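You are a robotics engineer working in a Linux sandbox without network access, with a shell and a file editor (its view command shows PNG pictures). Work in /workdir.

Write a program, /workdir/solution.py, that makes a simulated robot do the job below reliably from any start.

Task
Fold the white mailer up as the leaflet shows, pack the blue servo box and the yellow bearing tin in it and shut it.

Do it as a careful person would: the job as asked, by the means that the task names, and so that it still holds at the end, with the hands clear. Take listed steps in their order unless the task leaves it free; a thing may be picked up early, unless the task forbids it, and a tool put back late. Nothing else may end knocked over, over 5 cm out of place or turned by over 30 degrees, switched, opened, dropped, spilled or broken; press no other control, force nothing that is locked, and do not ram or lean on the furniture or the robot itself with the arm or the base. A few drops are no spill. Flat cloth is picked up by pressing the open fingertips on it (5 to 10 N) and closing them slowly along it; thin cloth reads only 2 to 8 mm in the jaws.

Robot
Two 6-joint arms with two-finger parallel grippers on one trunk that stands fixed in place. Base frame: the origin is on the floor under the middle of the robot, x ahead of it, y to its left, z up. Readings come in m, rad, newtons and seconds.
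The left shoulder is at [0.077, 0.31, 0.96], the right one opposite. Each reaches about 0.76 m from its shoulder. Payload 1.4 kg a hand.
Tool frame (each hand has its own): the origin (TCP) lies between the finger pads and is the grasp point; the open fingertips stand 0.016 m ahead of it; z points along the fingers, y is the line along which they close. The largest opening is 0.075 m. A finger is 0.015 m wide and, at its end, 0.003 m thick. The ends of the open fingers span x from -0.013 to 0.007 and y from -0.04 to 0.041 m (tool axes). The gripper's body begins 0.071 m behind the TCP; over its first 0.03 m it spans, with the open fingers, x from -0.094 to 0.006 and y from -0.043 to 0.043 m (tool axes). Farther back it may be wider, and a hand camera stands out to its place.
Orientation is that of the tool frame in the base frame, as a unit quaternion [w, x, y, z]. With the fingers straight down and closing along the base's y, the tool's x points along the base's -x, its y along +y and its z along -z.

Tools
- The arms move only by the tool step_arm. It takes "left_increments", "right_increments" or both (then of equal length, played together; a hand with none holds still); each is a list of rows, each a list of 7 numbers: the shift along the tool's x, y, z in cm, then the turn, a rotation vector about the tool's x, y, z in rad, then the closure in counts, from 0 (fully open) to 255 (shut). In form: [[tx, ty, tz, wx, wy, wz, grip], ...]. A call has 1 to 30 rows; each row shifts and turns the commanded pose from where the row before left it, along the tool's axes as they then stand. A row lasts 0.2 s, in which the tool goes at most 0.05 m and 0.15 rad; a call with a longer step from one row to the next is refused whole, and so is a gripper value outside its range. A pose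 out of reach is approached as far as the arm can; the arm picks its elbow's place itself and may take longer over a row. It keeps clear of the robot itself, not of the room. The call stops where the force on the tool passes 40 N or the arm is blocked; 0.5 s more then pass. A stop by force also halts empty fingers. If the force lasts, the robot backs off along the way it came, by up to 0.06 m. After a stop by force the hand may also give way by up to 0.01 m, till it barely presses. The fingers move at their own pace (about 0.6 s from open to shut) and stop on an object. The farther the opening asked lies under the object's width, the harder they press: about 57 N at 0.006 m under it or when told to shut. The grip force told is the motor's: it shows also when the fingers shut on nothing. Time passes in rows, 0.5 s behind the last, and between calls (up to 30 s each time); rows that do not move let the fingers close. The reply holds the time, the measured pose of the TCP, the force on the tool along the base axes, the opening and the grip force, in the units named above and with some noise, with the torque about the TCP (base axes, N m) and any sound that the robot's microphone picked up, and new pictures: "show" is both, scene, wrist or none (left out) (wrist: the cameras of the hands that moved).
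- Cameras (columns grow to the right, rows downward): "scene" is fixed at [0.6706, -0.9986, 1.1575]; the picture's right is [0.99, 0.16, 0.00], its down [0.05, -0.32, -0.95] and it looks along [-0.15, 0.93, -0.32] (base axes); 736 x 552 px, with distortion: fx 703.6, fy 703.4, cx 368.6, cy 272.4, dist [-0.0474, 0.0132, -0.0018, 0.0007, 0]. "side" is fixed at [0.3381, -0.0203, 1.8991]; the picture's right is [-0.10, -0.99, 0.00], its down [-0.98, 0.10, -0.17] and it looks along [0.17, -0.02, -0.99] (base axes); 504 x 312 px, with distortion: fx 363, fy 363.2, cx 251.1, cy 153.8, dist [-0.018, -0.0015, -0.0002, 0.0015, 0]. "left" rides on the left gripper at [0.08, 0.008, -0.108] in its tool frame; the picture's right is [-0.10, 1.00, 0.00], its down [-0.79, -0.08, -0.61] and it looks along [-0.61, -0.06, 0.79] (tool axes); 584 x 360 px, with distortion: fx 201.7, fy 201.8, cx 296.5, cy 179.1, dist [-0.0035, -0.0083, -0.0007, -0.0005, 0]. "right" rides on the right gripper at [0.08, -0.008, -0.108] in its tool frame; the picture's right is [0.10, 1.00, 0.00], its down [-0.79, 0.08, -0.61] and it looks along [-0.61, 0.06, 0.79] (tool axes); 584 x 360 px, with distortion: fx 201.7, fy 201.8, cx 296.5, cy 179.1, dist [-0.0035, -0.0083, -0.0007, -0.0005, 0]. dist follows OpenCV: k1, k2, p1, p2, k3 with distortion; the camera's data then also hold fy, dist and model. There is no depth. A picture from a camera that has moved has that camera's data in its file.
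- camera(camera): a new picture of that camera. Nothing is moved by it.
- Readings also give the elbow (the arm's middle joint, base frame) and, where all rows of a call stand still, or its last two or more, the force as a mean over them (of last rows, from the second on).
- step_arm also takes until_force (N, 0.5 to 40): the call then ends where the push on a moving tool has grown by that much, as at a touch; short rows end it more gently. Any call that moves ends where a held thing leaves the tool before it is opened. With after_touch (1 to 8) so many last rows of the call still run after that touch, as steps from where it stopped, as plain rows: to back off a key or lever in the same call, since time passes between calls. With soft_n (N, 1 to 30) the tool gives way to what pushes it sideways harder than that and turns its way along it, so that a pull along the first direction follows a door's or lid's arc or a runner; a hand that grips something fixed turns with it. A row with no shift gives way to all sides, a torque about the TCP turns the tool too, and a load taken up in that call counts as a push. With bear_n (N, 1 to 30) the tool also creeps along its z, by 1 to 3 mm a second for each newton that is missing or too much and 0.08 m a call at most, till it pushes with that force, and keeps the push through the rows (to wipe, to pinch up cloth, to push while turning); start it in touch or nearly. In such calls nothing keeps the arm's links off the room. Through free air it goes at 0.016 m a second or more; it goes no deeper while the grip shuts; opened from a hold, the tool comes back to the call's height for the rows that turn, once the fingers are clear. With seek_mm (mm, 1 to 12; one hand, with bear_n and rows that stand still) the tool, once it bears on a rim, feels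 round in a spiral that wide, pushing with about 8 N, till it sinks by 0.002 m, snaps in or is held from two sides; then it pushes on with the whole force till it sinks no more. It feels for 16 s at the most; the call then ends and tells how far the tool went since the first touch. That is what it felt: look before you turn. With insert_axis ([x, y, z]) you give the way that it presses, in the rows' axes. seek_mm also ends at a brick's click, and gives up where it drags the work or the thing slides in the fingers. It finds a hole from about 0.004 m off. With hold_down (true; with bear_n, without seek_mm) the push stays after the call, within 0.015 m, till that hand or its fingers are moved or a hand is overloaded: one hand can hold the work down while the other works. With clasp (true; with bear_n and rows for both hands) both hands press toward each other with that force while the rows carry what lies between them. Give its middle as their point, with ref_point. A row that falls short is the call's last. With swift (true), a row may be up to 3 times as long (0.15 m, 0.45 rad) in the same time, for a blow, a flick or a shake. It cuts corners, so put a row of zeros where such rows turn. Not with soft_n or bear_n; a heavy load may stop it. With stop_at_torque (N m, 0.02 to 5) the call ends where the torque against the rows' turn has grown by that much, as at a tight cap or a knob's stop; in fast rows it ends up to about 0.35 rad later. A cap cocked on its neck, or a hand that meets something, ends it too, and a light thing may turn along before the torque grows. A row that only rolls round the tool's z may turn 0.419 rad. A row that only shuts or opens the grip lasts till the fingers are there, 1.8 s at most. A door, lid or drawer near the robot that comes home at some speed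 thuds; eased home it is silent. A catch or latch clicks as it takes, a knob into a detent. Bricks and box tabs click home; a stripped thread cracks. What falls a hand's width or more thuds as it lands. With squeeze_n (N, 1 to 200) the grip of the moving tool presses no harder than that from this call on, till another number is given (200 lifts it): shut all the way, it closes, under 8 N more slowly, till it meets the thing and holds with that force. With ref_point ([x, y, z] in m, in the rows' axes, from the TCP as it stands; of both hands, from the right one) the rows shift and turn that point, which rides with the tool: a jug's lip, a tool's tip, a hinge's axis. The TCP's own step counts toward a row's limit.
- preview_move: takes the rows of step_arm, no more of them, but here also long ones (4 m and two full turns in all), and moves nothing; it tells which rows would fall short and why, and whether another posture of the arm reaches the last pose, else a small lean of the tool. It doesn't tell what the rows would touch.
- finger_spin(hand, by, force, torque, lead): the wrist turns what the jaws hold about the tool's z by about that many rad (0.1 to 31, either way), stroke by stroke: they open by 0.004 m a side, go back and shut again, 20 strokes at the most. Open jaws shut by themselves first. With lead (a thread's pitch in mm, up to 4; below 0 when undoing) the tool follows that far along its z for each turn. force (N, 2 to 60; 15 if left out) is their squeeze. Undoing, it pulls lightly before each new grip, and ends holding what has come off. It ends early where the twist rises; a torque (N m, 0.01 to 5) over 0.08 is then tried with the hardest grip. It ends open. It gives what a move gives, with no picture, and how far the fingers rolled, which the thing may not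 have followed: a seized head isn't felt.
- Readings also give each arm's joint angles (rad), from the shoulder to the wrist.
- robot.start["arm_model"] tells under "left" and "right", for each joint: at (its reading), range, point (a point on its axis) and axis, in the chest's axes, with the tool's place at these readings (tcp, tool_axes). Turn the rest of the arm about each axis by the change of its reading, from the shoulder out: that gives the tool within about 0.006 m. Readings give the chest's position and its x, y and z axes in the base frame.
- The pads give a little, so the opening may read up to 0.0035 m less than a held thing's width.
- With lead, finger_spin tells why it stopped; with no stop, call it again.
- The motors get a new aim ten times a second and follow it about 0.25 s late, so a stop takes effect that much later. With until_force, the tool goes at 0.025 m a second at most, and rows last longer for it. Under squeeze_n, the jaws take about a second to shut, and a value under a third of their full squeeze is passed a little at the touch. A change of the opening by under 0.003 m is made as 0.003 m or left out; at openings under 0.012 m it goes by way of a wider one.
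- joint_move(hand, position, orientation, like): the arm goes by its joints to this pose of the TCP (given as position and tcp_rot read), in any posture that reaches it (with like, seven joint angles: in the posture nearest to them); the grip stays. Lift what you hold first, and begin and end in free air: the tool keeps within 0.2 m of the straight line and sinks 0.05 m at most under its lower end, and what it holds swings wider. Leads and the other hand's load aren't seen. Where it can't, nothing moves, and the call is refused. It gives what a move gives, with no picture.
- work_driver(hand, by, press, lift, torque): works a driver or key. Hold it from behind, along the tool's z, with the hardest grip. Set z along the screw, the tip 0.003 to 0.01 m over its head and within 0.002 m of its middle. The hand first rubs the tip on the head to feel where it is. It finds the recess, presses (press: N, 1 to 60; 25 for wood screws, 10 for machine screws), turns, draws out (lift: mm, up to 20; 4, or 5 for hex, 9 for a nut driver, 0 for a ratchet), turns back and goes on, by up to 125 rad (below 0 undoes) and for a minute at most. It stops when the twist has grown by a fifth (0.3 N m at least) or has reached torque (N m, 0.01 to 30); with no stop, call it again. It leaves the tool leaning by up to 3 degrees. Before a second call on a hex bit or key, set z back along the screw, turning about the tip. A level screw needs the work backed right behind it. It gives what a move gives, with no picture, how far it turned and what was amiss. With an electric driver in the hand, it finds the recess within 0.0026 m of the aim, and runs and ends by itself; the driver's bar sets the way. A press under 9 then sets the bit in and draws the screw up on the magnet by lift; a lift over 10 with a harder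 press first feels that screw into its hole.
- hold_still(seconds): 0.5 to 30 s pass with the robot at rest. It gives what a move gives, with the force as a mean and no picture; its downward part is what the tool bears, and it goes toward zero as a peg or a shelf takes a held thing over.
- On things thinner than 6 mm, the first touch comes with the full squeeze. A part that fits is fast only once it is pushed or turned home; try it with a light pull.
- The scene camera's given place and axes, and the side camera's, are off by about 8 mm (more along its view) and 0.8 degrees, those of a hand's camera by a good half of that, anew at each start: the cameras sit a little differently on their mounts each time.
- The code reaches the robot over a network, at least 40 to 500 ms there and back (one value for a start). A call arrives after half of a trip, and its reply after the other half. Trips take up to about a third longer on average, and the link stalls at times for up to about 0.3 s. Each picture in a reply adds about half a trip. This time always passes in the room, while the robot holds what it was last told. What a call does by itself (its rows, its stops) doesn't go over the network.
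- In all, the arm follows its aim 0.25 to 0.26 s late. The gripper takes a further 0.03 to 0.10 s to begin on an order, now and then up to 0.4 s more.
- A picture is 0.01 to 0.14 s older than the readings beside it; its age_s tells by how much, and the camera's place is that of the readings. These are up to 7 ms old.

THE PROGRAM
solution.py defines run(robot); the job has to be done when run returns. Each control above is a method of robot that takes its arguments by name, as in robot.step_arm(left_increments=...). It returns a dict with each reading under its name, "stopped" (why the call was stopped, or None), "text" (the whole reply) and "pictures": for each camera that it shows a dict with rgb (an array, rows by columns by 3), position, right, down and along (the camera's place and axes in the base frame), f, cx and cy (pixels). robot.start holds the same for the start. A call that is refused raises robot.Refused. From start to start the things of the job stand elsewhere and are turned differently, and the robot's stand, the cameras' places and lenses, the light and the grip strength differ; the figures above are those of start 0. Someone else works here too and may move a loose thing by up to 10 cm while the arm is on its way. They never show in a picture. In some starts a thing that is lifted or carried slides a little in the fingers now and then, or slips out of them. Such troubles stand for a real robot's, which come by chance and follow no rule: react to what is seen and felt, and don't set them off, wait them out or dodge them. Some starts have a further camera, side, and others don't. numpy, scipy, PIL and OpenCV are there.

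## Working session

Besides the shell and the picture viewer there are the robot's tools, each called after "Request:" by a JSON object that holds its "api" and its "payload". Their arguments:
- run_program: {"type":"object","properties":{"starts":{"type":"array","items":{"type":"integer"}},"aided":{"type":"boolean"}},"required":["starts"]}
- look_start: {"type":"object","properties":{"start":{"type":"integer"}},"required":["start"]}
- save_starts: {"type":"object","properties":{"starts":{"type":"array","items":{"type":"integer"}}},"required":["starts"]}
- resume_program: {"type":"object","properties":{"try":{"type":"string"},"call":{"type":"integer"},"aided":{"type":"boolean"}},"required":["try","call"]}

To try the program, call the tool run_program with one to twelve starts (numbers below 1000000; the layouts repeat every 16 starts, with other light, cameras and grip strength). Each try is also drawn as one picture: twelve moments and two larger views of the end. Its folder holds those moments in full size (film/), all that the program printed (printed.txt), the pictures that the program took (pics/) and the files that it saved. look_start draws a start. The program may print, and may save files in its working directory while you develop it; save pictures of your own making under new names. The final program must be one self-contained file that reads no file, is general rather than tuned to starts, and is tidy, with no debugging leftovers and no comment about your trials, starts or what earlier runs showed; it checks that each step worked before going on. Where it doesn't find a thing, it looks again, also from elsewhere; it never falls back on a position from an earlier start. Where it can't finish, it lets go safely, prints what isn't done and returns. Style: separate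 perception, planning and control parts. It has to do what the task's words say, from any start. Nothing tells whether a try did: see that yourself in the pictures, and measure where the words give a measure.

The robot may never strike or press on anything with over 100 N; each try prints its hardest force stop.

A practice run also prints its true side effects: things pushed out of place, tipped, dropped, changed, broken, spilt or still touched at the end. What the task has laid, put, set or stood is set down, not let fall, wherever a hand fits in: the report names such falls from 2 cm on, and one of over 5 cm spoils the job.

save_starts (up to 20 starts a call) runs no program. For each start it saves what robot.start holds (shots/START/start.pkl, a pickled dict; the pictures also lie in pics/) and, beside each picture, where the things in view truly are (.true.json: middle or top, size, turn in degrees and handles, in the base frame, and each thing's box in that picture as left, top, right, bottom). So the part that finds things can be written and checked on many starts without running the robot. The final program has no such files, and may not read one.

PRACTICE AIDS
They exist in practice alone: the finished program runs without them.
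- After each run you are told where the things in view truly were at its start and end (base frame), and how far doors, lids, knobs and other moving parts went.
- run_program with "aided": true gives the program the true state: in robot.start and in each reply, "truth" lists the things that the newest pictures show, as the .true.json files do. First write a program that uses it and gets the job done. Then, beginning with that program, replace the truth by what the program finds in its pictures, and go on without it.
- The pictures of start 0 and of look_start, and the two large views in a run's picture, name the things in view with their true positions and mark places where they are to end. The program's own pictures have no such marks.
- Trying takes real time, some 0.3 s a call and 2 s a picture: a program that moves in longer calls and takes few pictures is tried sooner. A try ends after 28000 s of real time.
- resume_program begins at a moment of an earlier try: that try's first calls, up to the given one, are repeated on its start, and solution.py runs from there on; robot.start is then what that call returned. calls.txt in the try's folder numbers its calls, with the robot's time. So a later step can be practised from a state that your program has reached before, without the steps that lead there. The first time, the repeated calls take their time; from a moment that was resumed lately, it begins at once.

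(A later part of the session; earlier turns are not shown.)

```bash
cd /workdir; cat dev/harness.py src/70_survey.py src/60_control.py
```

```text
# development only
import pickle,glob,os,time,traceback,inspect
np.set_printoptions(precision=4,suppress=True,linewidth=170)
_LOG=open('log.txt','w');SHOTS=[];CFG=dict(truth=True,stop=None,verbose=False)
def note(*a): print(*a,file=_LOG,flush=True)
SHORT=lambda n:''.join(w[0] for w in n.replace('white mailer ','').split()).upper()
class Spy:
    def __init__(s,robot): s.r=robot;s.start=robot.start;s.n=0;s.Refused=robot.Refused;s.last=robot.start;s.truth={};s.tag='';s._tr(robot.start)
    def _tr(s,r):
        t=r.get('truth')
        if isinstance(t,dict): t=t['things']
        s.fresh={x['name']:x for x in t or []};s.truth.update(s.fresh)
    def __getattr__(s,name):
        f=getattr(s.r,name)
        def g(**k):
            r=f(**k);s.n+=1;s._tr(r)
            if 'time_s' in r: s.last=r
            extra=[l for l in r['text'].split('\n') if l and not any(l.startswith(k) for k in('left_','right_','chest','time_s','left joints allow','right joints allow','taken','stops so far'))]
            if extra or r['stopped']: note('  #%d'%s.n,*[e.split('(the readings')[0] if 'reach' not in e else e for e in extra or [r['stopped']]])
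            return r
        return g
def pic(v): return dict(rgb=v.rgb,shown=np.packbits(v.shown),position=v.pose[:3,3],right=v.pose[:3,0],down=v.pose[:3,1],along=v.pose[:3,2],f=v.focal[0],fy=v.focal[1],cx=v.centre[0],cy=v.centre[1],dist=v.distortion)
def keep(job,kind,views,**more):
    h=job.hands;sp=h.robot
    SHOTS.append(dict(kind=kind,tag=f'{sp.tag} #{sp.n}',pics=[(getattr(v,'name',''),pic(v)) for v in views],truth=dict(sp.truth),tools={k:h.tool(k) for k in HANDS},widths={k:h.width(k) for k in HANDS},W=getattr(h,'W',None),
        prior=job.mailer and (job.mailer.place,dict(job.mailer.angles)),held={k:v[0] for k,v in job.ways_off.items()},**more))
_look=Hands.look
def _look2(self,camera):
    v=_look(self,camera);v.name=camera;return v
Hands.look=_look2
def true_frame(sp,n='white mailer'):
    m=sp.truth[n];return on_table(*m['centre'][:2],rad(m['yaw']))
def true_angles(sp): return {k:sp.truth['white mailer '+k]['now'] for k in CREASES if 'white mailer '+k in sp.truth}
def angles(sp,since={}):
    m=sp.truth.get('white mailer')
    if not m: return ''
    return ' '.join(f'{SHORT(n)}={v:.0f}' for n,v in true_angles(sp).items() if abs(v-since.get(n,0))>2.5 and not(since is _SEEN and _SEEN.update({n:v})))+f' @{m["centre"][0]*1000:.0f},{m["centre"][1]*1000:.0f},{m["yaw"]:.0f}'+(f' tilt {m["tilt"]}' if m.get('tilt') else '')
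def where(hands,h,B,tip=TIP): return np.round(apply(inverse(B)@hands.tool(h),tip)*1000).astype(int)
_move=Hands.move;_SEEN={}
def _move2(self,ways,*a,**k):
    fr=[f.function for f in inspect.stack(0)[1:7] if f.function not in('move','<lambda>','achieve','bend','<dictcomp>','_move2')];sp=self.robot
    if fr[0] not in('look','release','hold','press'): sp.tag=fr[0] if fr[0]!='act' else fr[1]
    if fr[0] in CFG.get('fine',()) and len(ways)==1 and len(next(iter(ways.values())))>1:
        (h,w),=ways.items()
        for p in w:
            _move2(self,{h:[p]},*a,**k)
            if CFG.get('pics'): keep(CFG['job'],'fine',[self.look(c) for c in CFG['pics']])
        return
    try: _move(self,ways,*a,**k)
    finally:
        if ways and CFG['verbose'] and hasattr(self,'W') and fr[0]!='look':
            note(f' {sp.n}',fr[0],*[f"{h[0]}{where(self,h,self.W@true_frame(sp))} w{self.width(h)*1000:.0f}/{self.reply[h+'_gripper_force']:.0f} F{np.linalg.norm(self.reply[h+'_contact_force']):.0f}" for h in (HANDS if CFG.get('both') else ways)],angles(sp,_SEEN))
Hands.move=_move2
class StubTable:
    def __init__(s,edge,far): s.edge,s.far=edge,far
    def room(s,p): p=np.asarray(p);return np.minimum(np.minimum(p[...,0]-s.edge,s.far-p[...,0]),np.minimum(.5-p[...,1],p[...,1]+.55))
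LAY=[(.485,-.023,.35,.78),(.379,-.068,.24,.72),(.41,.05,.24,.72),(.394,-.128,.25,.72),(.366,-.091,.25,.72),(.458,-.053,.245,.72),(.469,-.124,.255,.72),(.298,.017,.13,.61),(.4,-.18,.21,.68),(.394,-.123,.22,.70),(.431,-.095,.28,.74),(.434,-.181,.245,.72),(.427,.054,.26,.72),(.317,-.038,.19,.66),(.395,-.116,.25,.72),(.341,-.129,.19,.66)]
DevJob=Job
def tmailer(job):
    sp=job.hands.robot;t=sp.truth['white mailer'].get('tilt',0);t=t if t>2 else 0
    return Mailer(job.hands.W@true_frame(sp)@pose(mm(0,-56.5*(1-np.cos(rad(t))),0)),{**true_angles(sp),'tilt':t})
_track=track
def track(views,before,aim,fixed=()):
    job=CFG['job'];sp=job.hands.robot;keep(job,'look',views,aim=dict(aim),fixed=list(fixed));t0=time.time()
    m=_track(views,before,aim,fixed);f=track.fit;e=f.mailer();SHOTS[-1]['found']=(e.place,e.angles,f.quality())
    txt=f'LOOK {sp.n} [{len(SHOTS)-1}] q{f.quality():.2f} '+' '.join(f'{SHORT(n)}={v:.0f}' for n,v in e.angles.items() if abs(v-before.angles[n])>5)+f' @{e.place[0,3]*1000:.0f},{e.place[1,3]*1000:.0f},{deg(yaw_of(e.place)):.0f}'
    if sp.truth:
        t=tmailer(job);o=inverse(t.place)@e.place
        bad=' '.join(f'{SHORT(n)}:{t.angles[n]:.0f}>{v:.0f}' for n,v in e.angles.items() if abs(v-t.angles[n])>11)
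        if abs(o[:2,3]).max()>.004 or abs(yaw_of(o))>rad(1.7): bad+=f' place{o[0,3]*1000:.0f},{o[1,3]*1000:.0f},{deg(yaw_of(o)):.1f}'
        txt+=' ERR '+bad if bad else ''
    note(txt+(f' {time.time()-t0:.0f}s' if time.time()-t0>40 else ''));return m
_ft=find_thing
def find_thing(views,thing,mailer):
    job=CFG['job'];sp=job.hands.robot;keep(job,'thing',views,thing=thing.name);p=_ft(views,thing,mailer);txt=f'find {thing.name[0]} [{len(SHOTS)-1}] '
    if p is None: txt+='NONE'
    else:
        txt+=f'{p[0,3]*1000:.0f},{p[1,3]*1000:.0f}'
        if thing.name in sp.truth: o=inverse(job.hands.W@true_frame(sp,thing.name))@p;txt+=f' off {np.linalg.norm(o[:2,3])*1000:.0f}'
    note(txt);return p
_survey=survey
def survey(hands):
    r=_survey(hands);sp=hands.robot
    if sp.truth: hands.W=r[0]@inverse(true_frame(sp));note('world shift',np.round((r[0]-true_frame(sp))[:2,3]*1000,1),round(deg(yaw_of(hands.W)),1))
    keep(CFG['job'],'survey',r[1],place=r[0]);return r
class _P(pickle.Pickler):
    def persistent_id(s,o):
        if isinstance(o,Spy): return 'spy'
        if isinstance(o,type) and globals().get(o.__name__) is o and o.__module__==Job.__module__: return o.__name__
def dump(job):
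    def enc(o):
        if isinstance(o,Spy): return None
        if isinstance(o,Thing): return ('thing',o.name)
        if type(o).__module__==Job.__module__: return ('obj',type(o).__name__,enc({k:v for k,v in o.__dict__.items() if k not in('reply','views')}))
        if isinstance(o,dict): return {enc(k):enc(v) for k,v in o.items()}
        if isinstance(o,(list,tuple)): return type(o)(enc(v) for v in o)
        return o
    return enc(job)
def load(o):
    if isinstance(o,tuple) and len(o)==2 and isinstance(o[0],str) and o[0]=='thing': return [t for t in THINGS if t.name==o[1]][0]
    if isinstance(o,tuple) and len(o)==3 and isinstance(o[0],str) and o[0]=='obj':
        c=globals()[o[1]];x=c.__new__(c);x.__dict__.update(slack=None,twist=np.zeros(3)) if c is Way else 0;x.__dict__.update(load(o[2]));return x
    if isinstance(o,dict): return {load(k):load(v) for k,v in o.items()}
    if isinstance(o,(list,tuple)): return type(o)(load(v) for v in o)
    return o
def checkpoint(job,name):
    sp=job.hands.robot;r=job.hands.reply=sp.hold_still(seconds=0.5)
    pickle.dump(dict(job=dump(job),n=sp.n,truth=sp.truth,name=name,key=(r['time_s'],r['left_position'],r['right_position'])),open(f'ck_{name}.pkl','wb'));note(f'== {name} call {sp.n} t={r["time_s"]:.0f}')
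def restore(sp):
    r=sp.start
    if r['time_s']==0: return DevJob(sp),None
    best=None
    for f in glob.glob('/workdir/runs/*/ck_*.pkl'):
        c=pickle.load(open(f,'rb'))
        if 'job' not in c: continue
        k=c['key'];e=abs(k[0]-r['time_s'])*0.001+np.abs(np.r_[k[1],k[2]]-np.r_[r['left_position'],r['right_position']]).sum()-1e-14*os.path.getmtime(f)
        if best is None or e<best[0]: best=(e,c,f)
    e,c,f=best;note('resumed',f,round(e,4));job=load(c['job']);job.mailer=Mailer(job.mailer.place,job.mailer.angles);job.views=None;job.hands.robot=sp;job.hands.reply=r;sp.n=c['n'];sp.truth={**c['truth'],**sp.truth};_SEEN.update(true_angles(sp))
    return job,c['name']
def main(sp):
    job,name=restore(sp);CFG['job']=job;steps=job.steps();names=[n for n,_ in steps]
    for n,f in steps[names.index(name)+1 if name else 0:]:
        f();checkpoint(job,n)
        if n==CFG['stop']: break
def run(robot):
    sp=Spy(robot);t=time.time()
    try: main(sp)
    except Exception as e: note(traceback.format_exc()[-(90 if isinstance(e,Unfinished) else 500):])
    finally:
        note('END',angles(sp),'calls',sp.n,'real',round(time.time()-t),'from',time.strftime('%H:%M:%S',time.gmtime(t)));pickle.dump(SHOTS,open('shots.pkl','wb'))
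def park_pose(hand):
    return pose((0.25, -0.40 * SIDE[hand], 0.96), DOWN)


def lookout_pose(hand):
    return pose((0.44, -0.33 * SIDE[hand], 0.98), leaning(0, 15))


def survey_poses(arm, blank, count, start):
    """Varied poses from which a hand's camera sees the blank, each reachable from the last."""
    chance = np.random.default_rng(0)
    middle = apply(blank, mm(0, 30, 0))
    poses, last = [], start
    for _ in range(20000):
        p = middle + [chance.uniform(-0.13, 0.08), chance.uniform(-0.13, 0.13), chance.uniform(0.06, 0.16)]
        bearing = np.arctan2(*(p - arm_root(arm.hand))[1::-1])
        lean, swing = chance.uniform(-45, 20), chance.uniform(-45, 45)
        roll = chance.uniform(20, 95) * (-1)**len(poses)
        tool = pose(p, rot_z(bearing) @ rot_y(rad(lean)) @ rot_x(rad(swing)) @ rot_z(rad(roll)) @ DOWN)
        eye, sight = apply(tool, mm(80, 0, -108)), tool[:3, :3] @ [-0.45, 0, 0.89]
        spot = eye + sight * (TABLE_Z - eye[2]) / min(sight[2], -0.1)
        low = apply(tool, [mm(-95, -70, -55), mm(-95, 70, -55), mm(100, 0, -110)])[:, 2].min()
        if sight[2] > -0.7 or np.linalg.norm(spot - middle) > 0.08 or low < TABLE_Z + 0.06 or p[0] > 0.52:
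            continue
        if ease(arm, [blend(last, tool, t) for t in np.linspace(1, 0.1, 10)]) > 1:
            poses.append(tool)
            last = tool
            if len(poses) == count:
                break
    return poses


def sight_blank(hands):
    """The flat blank's rough place, and the room's cameras' pictures and sightings of it."""
    views = {name: hands.look(name) for name in hands.cameras if name not in HANDS}
    blank, match = search_blank(views.values())
    if match < 0.2:
        blank, match = search_blank([*views.values(), *map(hands.look, HANDS)])
    if match < 0.2:
        raise Unfinished("finding the flat mailer")
    sightings = {name: Sighting(view, search_blank([view], blank)[0]) for name, view in views.items()}
    return blank, views, {name: seen for name, seen in sightings.items() if seen.count}


def has_moved(views, before, after):
    """Whether the blank lies elsewhere in the pictures of the room's cameras."""
    shifts = [np.linalg.norm(views[name].project(RIM, before[name].camera) - views[name].project(RIM, after[name].camera), axis=1).mean()
              for name in before if name in after]
    return max(shifts, default=0) > 1.2


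def look_round(hands, hand, blank):
    """Pictures of the blank from many poses of one hand, with the joints' readings and headings."""
    shots, lags = [], []
    hover = pose((0.33, -0.2 * SIDE[hand], 0.9), DOWN)
    hands.move({hand: hover})
    for tool in survey_poses(hands.arms[hand], blank, 8, hover):
        hands.move({hand: Way(tool, rest=1)})
        shots.append((hands.look(hand), hands.joints(hand), hands.heading[hand].copy()))
        lags.append((backward(hand, hands.command[hand]) - hands.joints(hand)) * hands.heading[hand])
    hands.friction[hand] = (np.median(lags, 0) + JOINT_FRICTION) / 2
    hands.move({hand: [hover, park_pose(hand)]})
    return shots


def survey(hands):
    """Find the flat blank and learn from it where hands and cameras truly are.

    Returns the blank's place and all the pictures taken, with their true poses.
    """
    hands.move({hand: Way(park_pose(hand), OPENING) for hand in HANDS})
    blank, views, sightings = sight_blank(hands)
    places, records, fingertips, shots = [blank], [], {}, {}
    for hand in HANDS:
        for _ in range(3):
            shots[hand], before = look_round(hands, hand, places[-1]), sightings
            blank, views, sightings = sight_blank(hands)
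            if not has_moved(views, before, sightings):
                break
            places.append(blank)
        for view, q, heading in shots[hand]:
            seen = Sighting(view, search_blank([view], places[-1])[0])
            if seen.count:
                records.append((hand, q, heading, seen, len(places) - 1))
        pixels = find_fingertips([view for view, *_ in shots[hand]], hands.arms[hand].seat)
        if pixels is not None:
            fingertips[hand] = (shots[hand][0][0], pixels)
    places, misfits = calibrate(hands.arms, records, fingertips, places)
    note("misfits", np.round(misfits, 1), len(places), list(fingertips), {k: v.count for k, v in sightings.items()})
    hands.recalibrated()
    for name, seen in sightings.items():
        hands.fixed[name] = views[name].pose = places[-1] @ seen.camera
    for hand, arm in hands.arms.items():
        for view, q, heading in shots[hand]:
            view.pose = arm.tool(q, heading) @ arm.camera_in_tool()
    pictures = [view for hand in HANDS for view, *_ in shots[hand]] + [views[name] for name in sightings]
    return places[-1], pictures + [hands.look(hand) for hand in HANDS]


# ======================================================================================
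# Control
# ======================================================================================

SLIPPED = r"row (\d+).*left the tool"
BARELY_SHORT = r"out of reach.*?row (\d+).*short by 0\.0(0\d*)? m and 0\.0"


def read_pose(reply, hand):
    w, x, y, z = reply[f"{hand}_tcp_rot"]
    return pose(reply[f"{hand}_position"], Rotation.from_quat([x, y, z, w]).as_matrix())


class Hands:
    """Moves both hands in true poses, making up for the joints' errors and friction."""

    ROWS_PER_CALL = 30

    def __init__(self, robot):
        self.robot, self.reply = robot, robot.start
        self.cameras = list(robot.start["pictures"])
        self.arms, self.command, self.goal, self.aim, self.heading = {}, {}, {}, {}, {}
        for hand in HANDS:
            tool = read_pose(self.reply, hand)
            seat = inverse(tool) @ View(robot.start["pictures"][hand]).pose
            self.arms[hand] = ArmModel(hand, seat)
            self.command[hand] = tool
            self.goal[hand] = Way(tool, self.reply[f"{hand}_gripper_width"])
            self.aim[hand], self.heading[hand] = self.joints(hand), np.zeros(6)
        self.friction = {hand: JOINT_FRICTION.copy() for hand in HANDS}
        self.fixed, self.clicks = {}, 0

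    def joints(self, hand):
        return backward(hand, read_pose(self.reply, hand))

    def tool(self, hand):
        """Where the hand truly is."""
        q = self.joints(hand)
        flex = JOINT_FLEX * joint_load(hand, q, self.goal[hand].push, self.goal[hand].twist)
        return self.arms[hand].tool(q - flex, self.heading[hand])

    def lack(self, hand):
        """The way from the fingertips to their goal."""
        return apply(self.goal[hand].tool, TIP) - apply(self.tool(hand), TIP)

    def width(self, hand):
        return self.reply[f"{hand}_gripper_width"]

    def pause(self, seconds=0.5):
        self.reply = self.robot.hold_still(seconds=seconds)

    def grips(self, hand, width, slack):
        """Whether the jaws, given time to shut, press on something about this wide."""
        if self.reply[f"{hand}_gripper_force"] < 8 or self.width(hand) > width + slack:
            self.pause(1.0)
        return abs(self.width(hand) - width) < slack and self.reply[f"{hand}_gripper_force"] > 3

    def recalibrated(self):
        """Restate the hands' goals after their models have changed."""
        for hand in HANDS:
            self.goal[hand].tool = self.arms[hand].tool(self.aim[hand], self.heading[hand])

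    def look(self, camera):
        view = View(self.robot.camera(camera=camera)["pictures"][camera])
        if camera in HANDS:
            view.pose = self.tool(camera) @ self.arms[camera].camera_in_tool()
        elif camera in self.fixed:
            view.pose = self.fixed[camera]
        view.shown = clear_of(view, [arm_parts(hand, self.tool(hand), self.width(hand)) for hand in HANDS])
        return view

    def _rows(self, hand, way):
        """The increments that take the command to one point of a way."""
        arm = self.arms[hand]
        q = arm.joints(way.tool, self.heading[hand])
        self.heading[hand] = np.clip(self.heading[hand] + (q - self.aim[hand]) / 0.002, -1, 1)
        self.aim[hand], self.goal[hand] = q, way
        lead = self.friction[hand] * self.heading[hand]
        lead += joint_load(hand, q, way.push, way.twist) * (1 / JOINT_STIFFNESS + JOINT_FLEX)
        return self._row_to(hand, q + lead)

    def _row_to(self, hand, q):
        target = forward(hand, np.clip(q, JOINT_LOW + 0.003, JOINT_HIGH - 0.003))
        step = inverse(self.command[hand]) @ target
        shift, turn = step[:3, 3], rot_log(step[:3, :3])
        part = min(1, 0.048 / (np.linalg.norm(shift) + 1e-9), 0.145 / (np.linalg.norm(turn) + 1e-9))
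        self.command[hand] = self.command[hand] @ nudge(part * np.concatenate([shift, turn]))
        closure = int(round(255 * np.clip(1 - self.goal[hand].opening / OPENING, 0, 1)))
        return [*map(float, 100 * part * shift), *map(float, part * turn), closure]

    def _send(self, rows, **options):
        self.reply = self.robot.step_arm(**{f"{h}_increments": r for h, r in rows.items()}, **options)
        self.clicks += sum(heard.count("click") for heard in re.findall(r"heard:.*", self.reply["text"]))
        if self.reply["stopped"] or "out of reach" in self.reply["text"]:
            for hand in HANDS if self.reply["stopped"] else rows:
                self.command[hand] = read_pose(self.reply, hand)
                self._yield(hand)
            return False
        return True

    def _yield(self, hand):
        """Let the hand's next way begin where it is."""
        self.aim[hand], self.heading[hand] = self.joints(hand), np.zeros(6)
        self.goal[hand] = Way(self.tool(hand), self.goal[hand].opening)

    def move(self, ways, squeeze=None, carrying=False):
        """Take the hands along their ways together: {hand: a pose, a Way or a list of them}.

        They go on after a pose that was all but reached and, unless they are carrying something,
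        when card slips from between the fingers.
        """
        ways = {h: [w if isinstance(w, Way) else Way(w) for w in (v if isinstance(v, list) else [v])]
                for h, v in ways.items()}
        dense = self._fill_in(ways) if ways else {}
        for hand, way in dense.items():
            for point in way:
                wanted, point.tool = point.tool, self.arms[hand].within_reach(point.tool)
                if gap(wanted, point.tool)[1] > rad(14):
                    raise Hindered(f"the {hand} hand cannot reach its way")
        options = {"squeeze_n": squeeze} if squeeze else {}
        while left := len(next(iter(dense.values()), ())):
            checks = [k + 1 for way in dense.values() for k, point in enumerate(way) if point.slack]
            done, resting = min(left, self.ROWS_PER_CALL, *checks), dict(self.goal)
            rows = {hand: [self._rows(hand, point) for point in way[:done]] for hand, way in dense.items()}
            if not self._send(rows, **options):
                harmless = re.search(BARELY_SHORT, self.reply["text"]) or not carrying and re.search(SLIPPED, self.reply["text"])
                if not harmless:
                    raise Hindered((self.reply["stopped"] or "a pose was out of reach").split(" (the readings")[0])
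                done = int(harmless[1])
                dense = {hand: dense[hand] + dense[hand][-1:] if hand in dense else [resting[hand]] * (left + 1)
                         for hand in HANDS}
            for hand in rows:
                if np.linalg.norm(self.lack(hand)) > (self.goal[hand].slack or 0.035):
                    self._yield(hand)
                    raise Hindered(f"the {hand} hand was held back")
            dense, options = {hand: way[done:] for hand, way in dense.items()}, {}

    def settle(self, *hands):
        """Make up for what the fingertips still lack of their goals along the table."""
        self.move({hand: Way(pose(self.lack(hand) * [1, 1, 0]) @ self.goal[hand].tool, push=self.goal[hand].push, step=0.006, rest=1)
                   for hand in hands})

    def _fill_in(self, ways):
        """The ways with one point for each row."""
        dense = {hand: [self.goal[hand]] for hand in ways}
        for k in range(max(map(len, ways.values()))):
            legs = {h: (dense[h][-1], v[k] if k < len(v) else dense[h][-1]) for h, v in ways.items()}
            paths = {hand: self._path(hand, *leg) for hand, leg in legs.items()}
            count = max(self._row_count(hand, paths[hand], *leg) for hand, leg in legs.items())
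            rest = max(v[k].rest for v in ways.values() if k < len(v))
            for hand, (a, b) in legs.items():
                opening = a.opening if b.opening is None else b.opening
                dense[hand] += [Way(paths[hand](t), opening, a.push + t * (b.push - a.push),
                                    twist=a.twist + t * (b.twist - a.twist))
                                for t in [*(np.arange(1, count + 1) / count)] + [1] * rest]
                dense[hand][-1].slack = b.slack if b is not a else None
        return {hand: way[1:] for hand, way in dense.items()}

    def _path(self, hand, a, b):
        """The poses along a leg: straight where it is slow, else evenly by the joints but no lower."""
        if b.step < Way.FREE:
            return lambda t: blend(a.tool, b.tool, t)
        first, last = backward(hand, a.tool), backward(hand, b.tool)

        def between(t):
            tool, straight = forward(hand, first + t * (last - first)), blend(a.tool, b.tool, t)
            return pose(UP * max(straight[2, 3] - tool[2, 3], 0)) @ tool

        return lambda t: b.tool if t == 1 else between(t)

    @staticmethod
    def _row_count(hand, path, a, b):
        tools = [path(t) for t in np.linspace(0, 1, 5)]
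        shift, turn = 4 * np.max([gap(*pair) for pair in zip(tools, tools[1:])], 0)
        swing = np.abs(backward(hand, b.tool) - backward(hand, a.tool)).max()
        rows = max(shift / b.step, turn / min(0.125, 6 * b.step), swing / 0.125,
                   np.linalg.norm(b.push - a.push) / 6, np.linalg.norm(b.twist - a.twist) / 0.2)
        return max(1, int(np.ceil(rows - 1e-3)))
```

```bash
cd /workdir; cat src/45_tracking.py; cat dev/sm dev/seg; ps aux | grep t3.py
```

```text
def mailer_samples(edge_step=7.0, face_step=0.016):
    """Points along the panels' outlines and all over their faces, on the flat blank.

    With each go its outward normal (zero on a face), its panel, the panel across (the same one
    unless it lies on a crease) and the length or area that it stands for.
    """
    rows = [(np.array([x, y, BOARD / 2]), np.zeros(3), panel_at(x, y), panel_at(x, y), face_step**2)
            for x in face_step * np.arange(-15, 16) for y in face_step * np.arange(-7, 18) if blank_mask(x, y)]
    for k, (*_, outline) in enumerate(PANELS.values()):
        for a, b in zip(np.array(outline), np.roll(outline, -1, 0)):
            length = np.linalg.norm(b - a)
            count, normal = max(round(length / edge_step), 1), unit([b[1] - a[1], a[0] - b[0], 0])
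            for t in (np.arange(count) + 0.5) / count:
                point = mm(*(a + t * (b - a)), 0) + UP * BOARD / 2
                across = panel_at(*(point + 0.0015 * normal)[:2])
                joined = across >= 0 and (PARENTS[across] == k or PARENTS[k] == across)
                rows.append((point, normal, k, across if joined else k, length / count / 1000))
    return (np.array(column) for column in zip(*rows))


SAMPLES, OUTWARD, OWN, ACROSS, EXTENT = mailer_samples()
ON_EDGE = OUTWARD.any(1)
SPANS = np.where(ON_EDGE[:, None], np.cross(UP, OUTWARD), UP) * EXTENT[:, None]
DIRECTIONS = 24


def edge_maps(image, faint, clear):
    """For each direction a picture of the sharp steps up that way, from 0 at faint ones to 1 at clear ones."""
    dx, dy = (cv2.Sobel(image, cv2.CV_32F, *order, scale=1 / 8) for order in ((1, 0), (0, 1)))
    slope = np.hypot(dx, dy) + 1e-9
    v, u = np.indices(image.shape, np.float32)
    beside = np.maximum(*(cv2.remap(slope, u + s * dx / slope, v + s * dy / slope, cv2.INTER_LINEAR) for s in (1, -1)))
    v, u = np.nonzero((slope > beside) & (slope > faint))
    off = wrap(np.arctan2(dy[v, u], dx[v, u])[:, None] - 2 * np.pi * np.arange(DIRECTIONS) / DIRECTIONS)
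    maps = np.zeros((*image.shape, DIRECTIONS), np.float32)
    maps[v, u] = np.minimum((slope[v, u, None] - faint) / (clear - faint), 1) * np.exp(-(off / 0.3)**2)
    return maps


def visible_parts(poses, eye):
    """The mailer as seen from a point.

    Returns the middles and spans of short pieces of its edges, and whether their contrast may
    go either way;
    and the middles and solid angles of patches of those faces that look paler than the table.
    """
    R, t = poses[:, :3, :3], poses[:, :3, 3]
    eyes = np.einsum("kji,kj->ki", R, eye - t) - UP * BOARD / 2
    inner = eyes[:, 2] > 0
    pale = inner | (R[:, 2, 2] < -0.3)
    flatness = (R[:, :, 2] @ R[:, :, 2].T)[OWN, ACROSS]
    corner = (inner[OWN] == inner[ACROSS]) & (OWN > ACROSS) & (flatness < 0.75)
    use = np.flatnonzero(np.where(ON_EDGE, (OWN == ACROSS) | ~inner[OWN] & inner[ACROSS] | corner, pale[OWN]))
    own, across, face = OWN[use], ACROSS[use], np.where(inner[OWN[use]], 1, -1)[:, None]
    local = SAMPLES[use] + BOARD / 2 * face * (UP - np.minimum(1 - flatness[use, None], 1) * OUTWARD[use])
    points = np.einsum("nij,nj->ni", R[own], local) + t[own]
    spans = np.einsum("nij,nj->ni", R[own], SPANS[use]) * face
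    rays = (points - eye) @ R
    depth = -eyes[:, 2:] / (rays[..., 2] + 1e-12)
    hit = panel_at(eyes[:, :1] + depth * rays[..., 0], eyes[:, 1:2] + depth * rays[..., 1]) == np.arange(len(R))[:, None]
    hit[own, np.arange(len(use))] = hit[across, np.arange(len(use))] = False
    nearest = np.where(hit & (depth > 0), depth, np.inf).min(0)
    edge, patch = (nearest > 1) & ON_EDGE[use], (nearest > 1) & ~ON_EDGE[use]
    back = eye - points[patch]
    return ((points[edge], spans[edge], (np.isfinite(nearest) | corner[use] | ~pale[own])[edge]),
            (points[patch], (spans[patch] * back).sum(1) / np.linalg.norm(back, axis=1)**3))


def block(xs, ys, zs):
    return np.array([mm(x, y, z) for x in xs for y in ys for z in zs])


def arm_parts(hand, tool, opening):
    """The corners of the convex parts of an arm: the dark ones of its hand, and its pale links."""
    finger = np.vstack([block((-6, 6), (0, 4), [16]), block((-26, 6), (0, 9), [-9]), block((-94, 6), (0, 25), [-55])])
    dark = [(finger + [0, opening / 2, 0]) * [1, side, 1] for side in (1, -1)]
    dark += [block((-94, 8), (-48, 48), (-54, -84)), block((-74, -14), (-30, 30), (-84, -200)),
             block((-15, 72), (-10, 10), (-106, -122)), block((72, 105), (-20, 20), (-96, -129))]
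    _, (_, shoulder, elbow, wrist, centre, _), axes = arm_chain(hand, backward(hand, tool))
    links = [np.vstack([end + block(*[(-28, 28)] * 3) for end in ends]) for ends in (
        (shoulder, elbow), (elbow, wrist), (wrist, centre), (centre, centre - 0.075 * SIDE[hand] * axes[4]))]
    return [apply(tool, part) for part in dark] + links[2:], links[:2]


def covered(view, parts, margin):
    """Where in a picture convex parts lie, with a margin in pixels."""
    mask = np.zeros(view.grey.shape, np.uint8)
    for part in parts:
        if (apply(inverse(view.pose), part)[:, 2] > 0.01).all():
            cv2.fillConvexPoly(mask, cv2.convexHull(np.round(view.project(part)).astype(np.int32)), 1)
    return cv2.dilate(mask, np.ones((2 * margin + 1,) * 2, np.uint8))


def clear_of(view, arms):
    """Where a picture shows something other than these arms."""
    dark, pale = (sum(parts, []) for parts in zip(*arms))
    hand = opened(covered(view, dark, 8) & (view.grey < 0.55 * np.percentile(view.grey, 85)), 3)
    hidden = cv2.dilate(hand, np.ones((5, 5), np.uint8)) | covered(view, pale, 2) | covered(view, dark, 0)
    return np.pad(1 - hidden[2:-2, 2:-2], 2)


def wood_level(view, shown):
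    """How pale the table looks."""
    pixels = view.project(np.array([(x, y, TABLE_Z) for x in np.arange(0.33, 0.6, 0.015) for y in np.arange(-0.33, 0.33, 0.015)]))
    pale = sample(view.paleness, pixels[sample(shown, pixels, 0) > 0])
    return np.percentile(pale, 30) if len(pale) else -1


class Evidence:
    """How well one picture bears out a state of the mailer."""

    def __init__(self, view):
        things = np.max([colour_of(view, thing) for thing in THINGS], 0)
        self.view, shown = view, view.shown & (1 - cv2.dilate(things, np.ones((5, 5), np.uint8)))
        bright = edge_maps(view.blue, 0.012, 0.07)
        edges = 0.6 * edge_maps(view.paleness, 0.005, 0.025) + 0.6 * bright + 0.4 * np.roll(bright, DIRECTIONS // 2, 2)
        edges *= shown[..., None]
        usual = cv2.blur(edges, (19, 19))
        fine, coarse = cv2.GaussianBlur(edges, (7, 7), 1.4), cv2.blur(cv2.blur(edges, (5, 5)), (7, 7))
        self.edges = [(shown[..., None] * (np.minimum(gain * (near - usual), most) - 0.14)).astype(np.float16)
                      for near, gain, most in ((fine, 3.7, 0.9), (coarse, 8, 0.55))]
        self.wood = cv2.blur(shown * np.clip((wood_level(view, shown) + 0.1 - view.paleness) / 0.06, 0, 1), (5, 5))

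    def _cells(self, points, shifts):
        pixels = np.clip(self.view.project(points + shifts[:, None]) + 0.5, 0, self.view.size - 1).astype(int)
        return pixels[..., 1], pixels[..., 0]

    def weigh(self, poses, coarse, shifts):
        """The evidence for each shift of the panels; and that on each piece of their outer edges."""
        edges, faces = visible_parts(poses, self.view.pose[:3, 3])
        points, spans, either_way = (v[::2 if len(shifts) > 100 else 1] for v in edges)
        patches, solid_angles = (v[::2 if len(shifts) > 100 else 1] for v in faces)
        du, dv = np.subtract(*self.view.project(np.stack([points + spans / 2, points - spans / 2]))).T
        k = np.round(np.arctan2(-du, dv) * DIRECTIONS / (2 * np.pi)).astype(int)
        v, u = self._cells(points, shifts)
        ahead, reverse = (self.edges[coarse][v, u, (k + turn) % DIRECTIONS].astype(np.float32) for turn in (0, DIRECTIONS // 2))
        pro = np.where(either_way, 0.5 * (ahead + reverse), ahead) @ np.minimum(np.hypot(du, dv), 6)
        contra = self.wood[self._cells(patches, shifts)] @ np.minimum(solid_angles * self.view.focal[0]**2, 200)
        return pro - 0.04 * contra, ahead[0, ~either_way & (ahead[0] != 0)]


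def weigh(evidence, mailer, coarse=False, shifts=np.zeros((1, 3))):
    """The evidence of all pictures for each shift of a mailer; and its mean along the outer edges."""
    poses = np.array(list(mailer.poses().values()))
    scores, outer = zip(*(picture.weigh(poses, coarse, shifts) for picture in evidence))
    return sum(scores), np.concatenate(outer).sum() / (sum(map(len, outer)) + 30)


# A state is the shift (mm) and turn (degrees) from a guess's place, and the angles.
STATE = ["x", "y", "yaw", *Mailer(None).angles]
RANGES = {"tilt": (0, 85), "front wall": (0, 135), "back wall": (0, 140), "lid": (-15, 95), "tuck flap": (-10, 110),
          "front ear": (-50, 130), "back ear": (-50, 130), "lid wing": (-20, 175),
          "outer wall": (0, 95), "wall top": (0, 90), "inner wall": (0, 100)}
LOW, HIGH = np.array([RANGES.get(re.sub("^left |^right ", "", name), (-np.inf, np.inf)) for name in STATE]).T
JOINT_MOVES = [{"y": 1, "back wall": 0.5}, {"y": 1, "back wall": 0.5, "front wall": -1}, {"back wall": 1, "tilt": 1},
               {"back wall": 1, "lid": -1.5}, {"lid": 1, "tuck flap": -2},
               *[{f"{hand} outer wall": 1, f"{hand} {crease}": -1} for hand in HANDS for crease in SIDE_CREASES[1:]]]
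MOVES = np.array([[move.get(name, 0) for name in STATE]
                  for move in [*({name: 0.3 if name == "yaw" else 1} for name in STATE), *JOINT_MOVES]])


class Fit:
    """The state of the mailer near a guess that the pictures bear out best.

    Each angle may lie about its spread off the guess, and stays if that is zero.
    """

    def __init__(self, evidence, guess, spreads):
        self.evidence, self.place = evidence, guess.place
        self.guess = self.state = np.array([guess.angles.get(name, 0) for name in STATE])
        self.spreads = np.array([spreads.get(name, 10) for name in STATE])

    def mailer(self, state=None):
        x, y, yaw, *angles = self.state if state is None else state
        return Mailer(self.place @ pose(mm(x, y, 0), rot_z(rad(yaw))), dict(zip(STATE[3:], angles)))

    def score(self, coarse, state=None):
        off = ((self.state if state is None else state) - self.guess) / np.maximum(self.spreads, 1)
        return weigh(self.evidence, self.mailer(state), coarse)[0][0] - 12 * np.log1p(off[3:]**2).sum()

    def quality(self):
        return weigh(self.evidence, self.mailer())[1]

    def slide(self, shifts, turns):
        """Take the best place on a grid of shifts (mm) and turns (degrees)."""
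        shifts, mailer = np.array([mm(x, y, 0) for x in shifts for y in shifts]), self.mailer()
        turned = [Mailer(self.place @ pose(R=rot_z(rad(turn))), mailer.angles) for turn in turns]
        scores = np.array([weigh(self.evidence, mailer, True, shifts)[0] for mailer in turned])
        turn, shift = np.unravel_index(scores.argmax(), scores.shape)
        self.place = pose(shifts[shift]) @ turned[turn].place

    def scan(self, coarse, offsets, moves, least_spread=1):
        """Take the best state along one move after the other."""
        for move in moves:
            if self.spreads[move != 0].min() >= least_spread:
                tries = self.state + offsets[:, None] * move
                tries = tries[((tries >= np.minimum(LOW, self.state)) & (tries <= np.maximum(HIGH, self.state))).all(1)]
                self.state = max(tries, key=lambda state: self.score(coarse, state))

    def search(self, shifts, turns):
        self.slide(shifts, turns)
        self.scan(True, spaced(120, 5), MOVES[~MOVES[:, :3].any(1)], least_spread=7)
        self.slide(spaced(12, 3), spaced(3, 1.5))
        self.scan(True, spaced(90, 6), MOVES[~MOVES[:, :3].any(1)])
        for coarse, reach, step in ((True, 9, 3), (False, 8, 2), (False, 2, 1), (False, 0.7, 0.7)):
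            self.scan(coarse, spaced(reach, step), MOVES)
        return self


def track(views, before, aim, fixed=()):
    """The mailer as it is now, or None. It was as before, and an action may have brought some angles to an aim."""
    evidence, after = [Evidence(view) for view in views], before.folded(aim)
    spreads = {name: 0 if name in fixed else 4 + abs(after.angles[name] - angle) / 2 for name, angle in before.angles.items()}
    for hand in HANDS:
        # The wall's top is too narrow to tell its two creases apart.
        top, inner = f"{hand} wall top", f"{hand} inner wall"
        if top not in aim or inner not in aim:
            spreads[inner if top in aim else top] = 0
    guesses, fits = [before, after] if max(spreads.values()) > 9 else [after], []
    for shifts, turns in ((spaced(36, 4), spaced(9, 3)), (spaced(130, 6.5), spaced(180, 5))):
        fits += [Fit(evidence, guess, spreads).search(shifts, turns) for guess in guesses]
        fit = max(fits, key=lambda fit: fit.score(True) + fit.score(False))
        if fit.quality() > 0.19:
            break
    track.fit = fit
    return fit.mailer() if fit.quality() > 0.12 else None
#!/usr/bin/env python3
"dev/sm N : one-paragraph summary of the last N runs"
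import sys,glob,re
ds=sorted(glob.glob('/workdir/runs/*'),key=lambda d:int(d.split('/')[-1].split('_')[0]));last=ds[-1].split('/')[-1].split('_')[0]
ds=[d for d in ds if d.split('/')[-1].split('_')[0]==(sys.argv[1] if len(sys.argv)>1 else last)]
for d in ds:
    L=open(d+'/log.txt').read().split('\n');out=[];looks=[]
    for l in L:
        l=re.sub(r'\s+',' ',l).strip()
        if l.startswith('LOOK'): looks.append(l.split()[2].rstrip(':'))
        elif l.startswith('=='):
            cnt=[]
            for k in looks:
                if cnt and cnt[-1][0]==k: cnt[-1][1]+=1
                else: cnt.append([k,1])
            out.append(f"{l.split()[1]}@{l.split()[3]}({len(looks)})");looks=[]
        elif l.startswith('#') and 'click' not in l and 'left the tool' not in l: out.append('['+re.sub(r'stopped in |approached as far as the arm can: |the force on the tool passed its limit at ','',l)[:95]+']')
        elif l.startswith('END') or 'Unfinished:' in l or 'Error' in l or 'Hindered:' in l: out.append('\n   '+l[:190])
    print('##',d.split('/')[-1],' '.join(out))
#!/bin/bash
# dev/seg run from to [width] [grep -v]
echo "## $1"; sed 's/  */ /g;s/\[ /[/g;s/stopped in //;s/; the commanded pose is now the measured one//;s/approached as far as the arm can: //' /workdir/runs/$1/log.txt | awk -v a="== $2" -v b="== $3" 'index($0,b)==1{p=0} p&&/^(Traceback|in |  File| raise|<run|END)/{p=0} p; index($0,a)==1{p=1}' | grep -v -E "${5:-gather|^find}" | awk '{m=match($0,/ @[-0-9,]+/); if(m){t=substr($0,RSTART,RLENGTH); if(t==last) sub(/ @[-0-9,]+/,""); last=t} print}' | cut -c1-${4:-140}
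agent    14250  0.0  0.0   4320  2660 ?        S    22:08   0:00 grep t3.py
```

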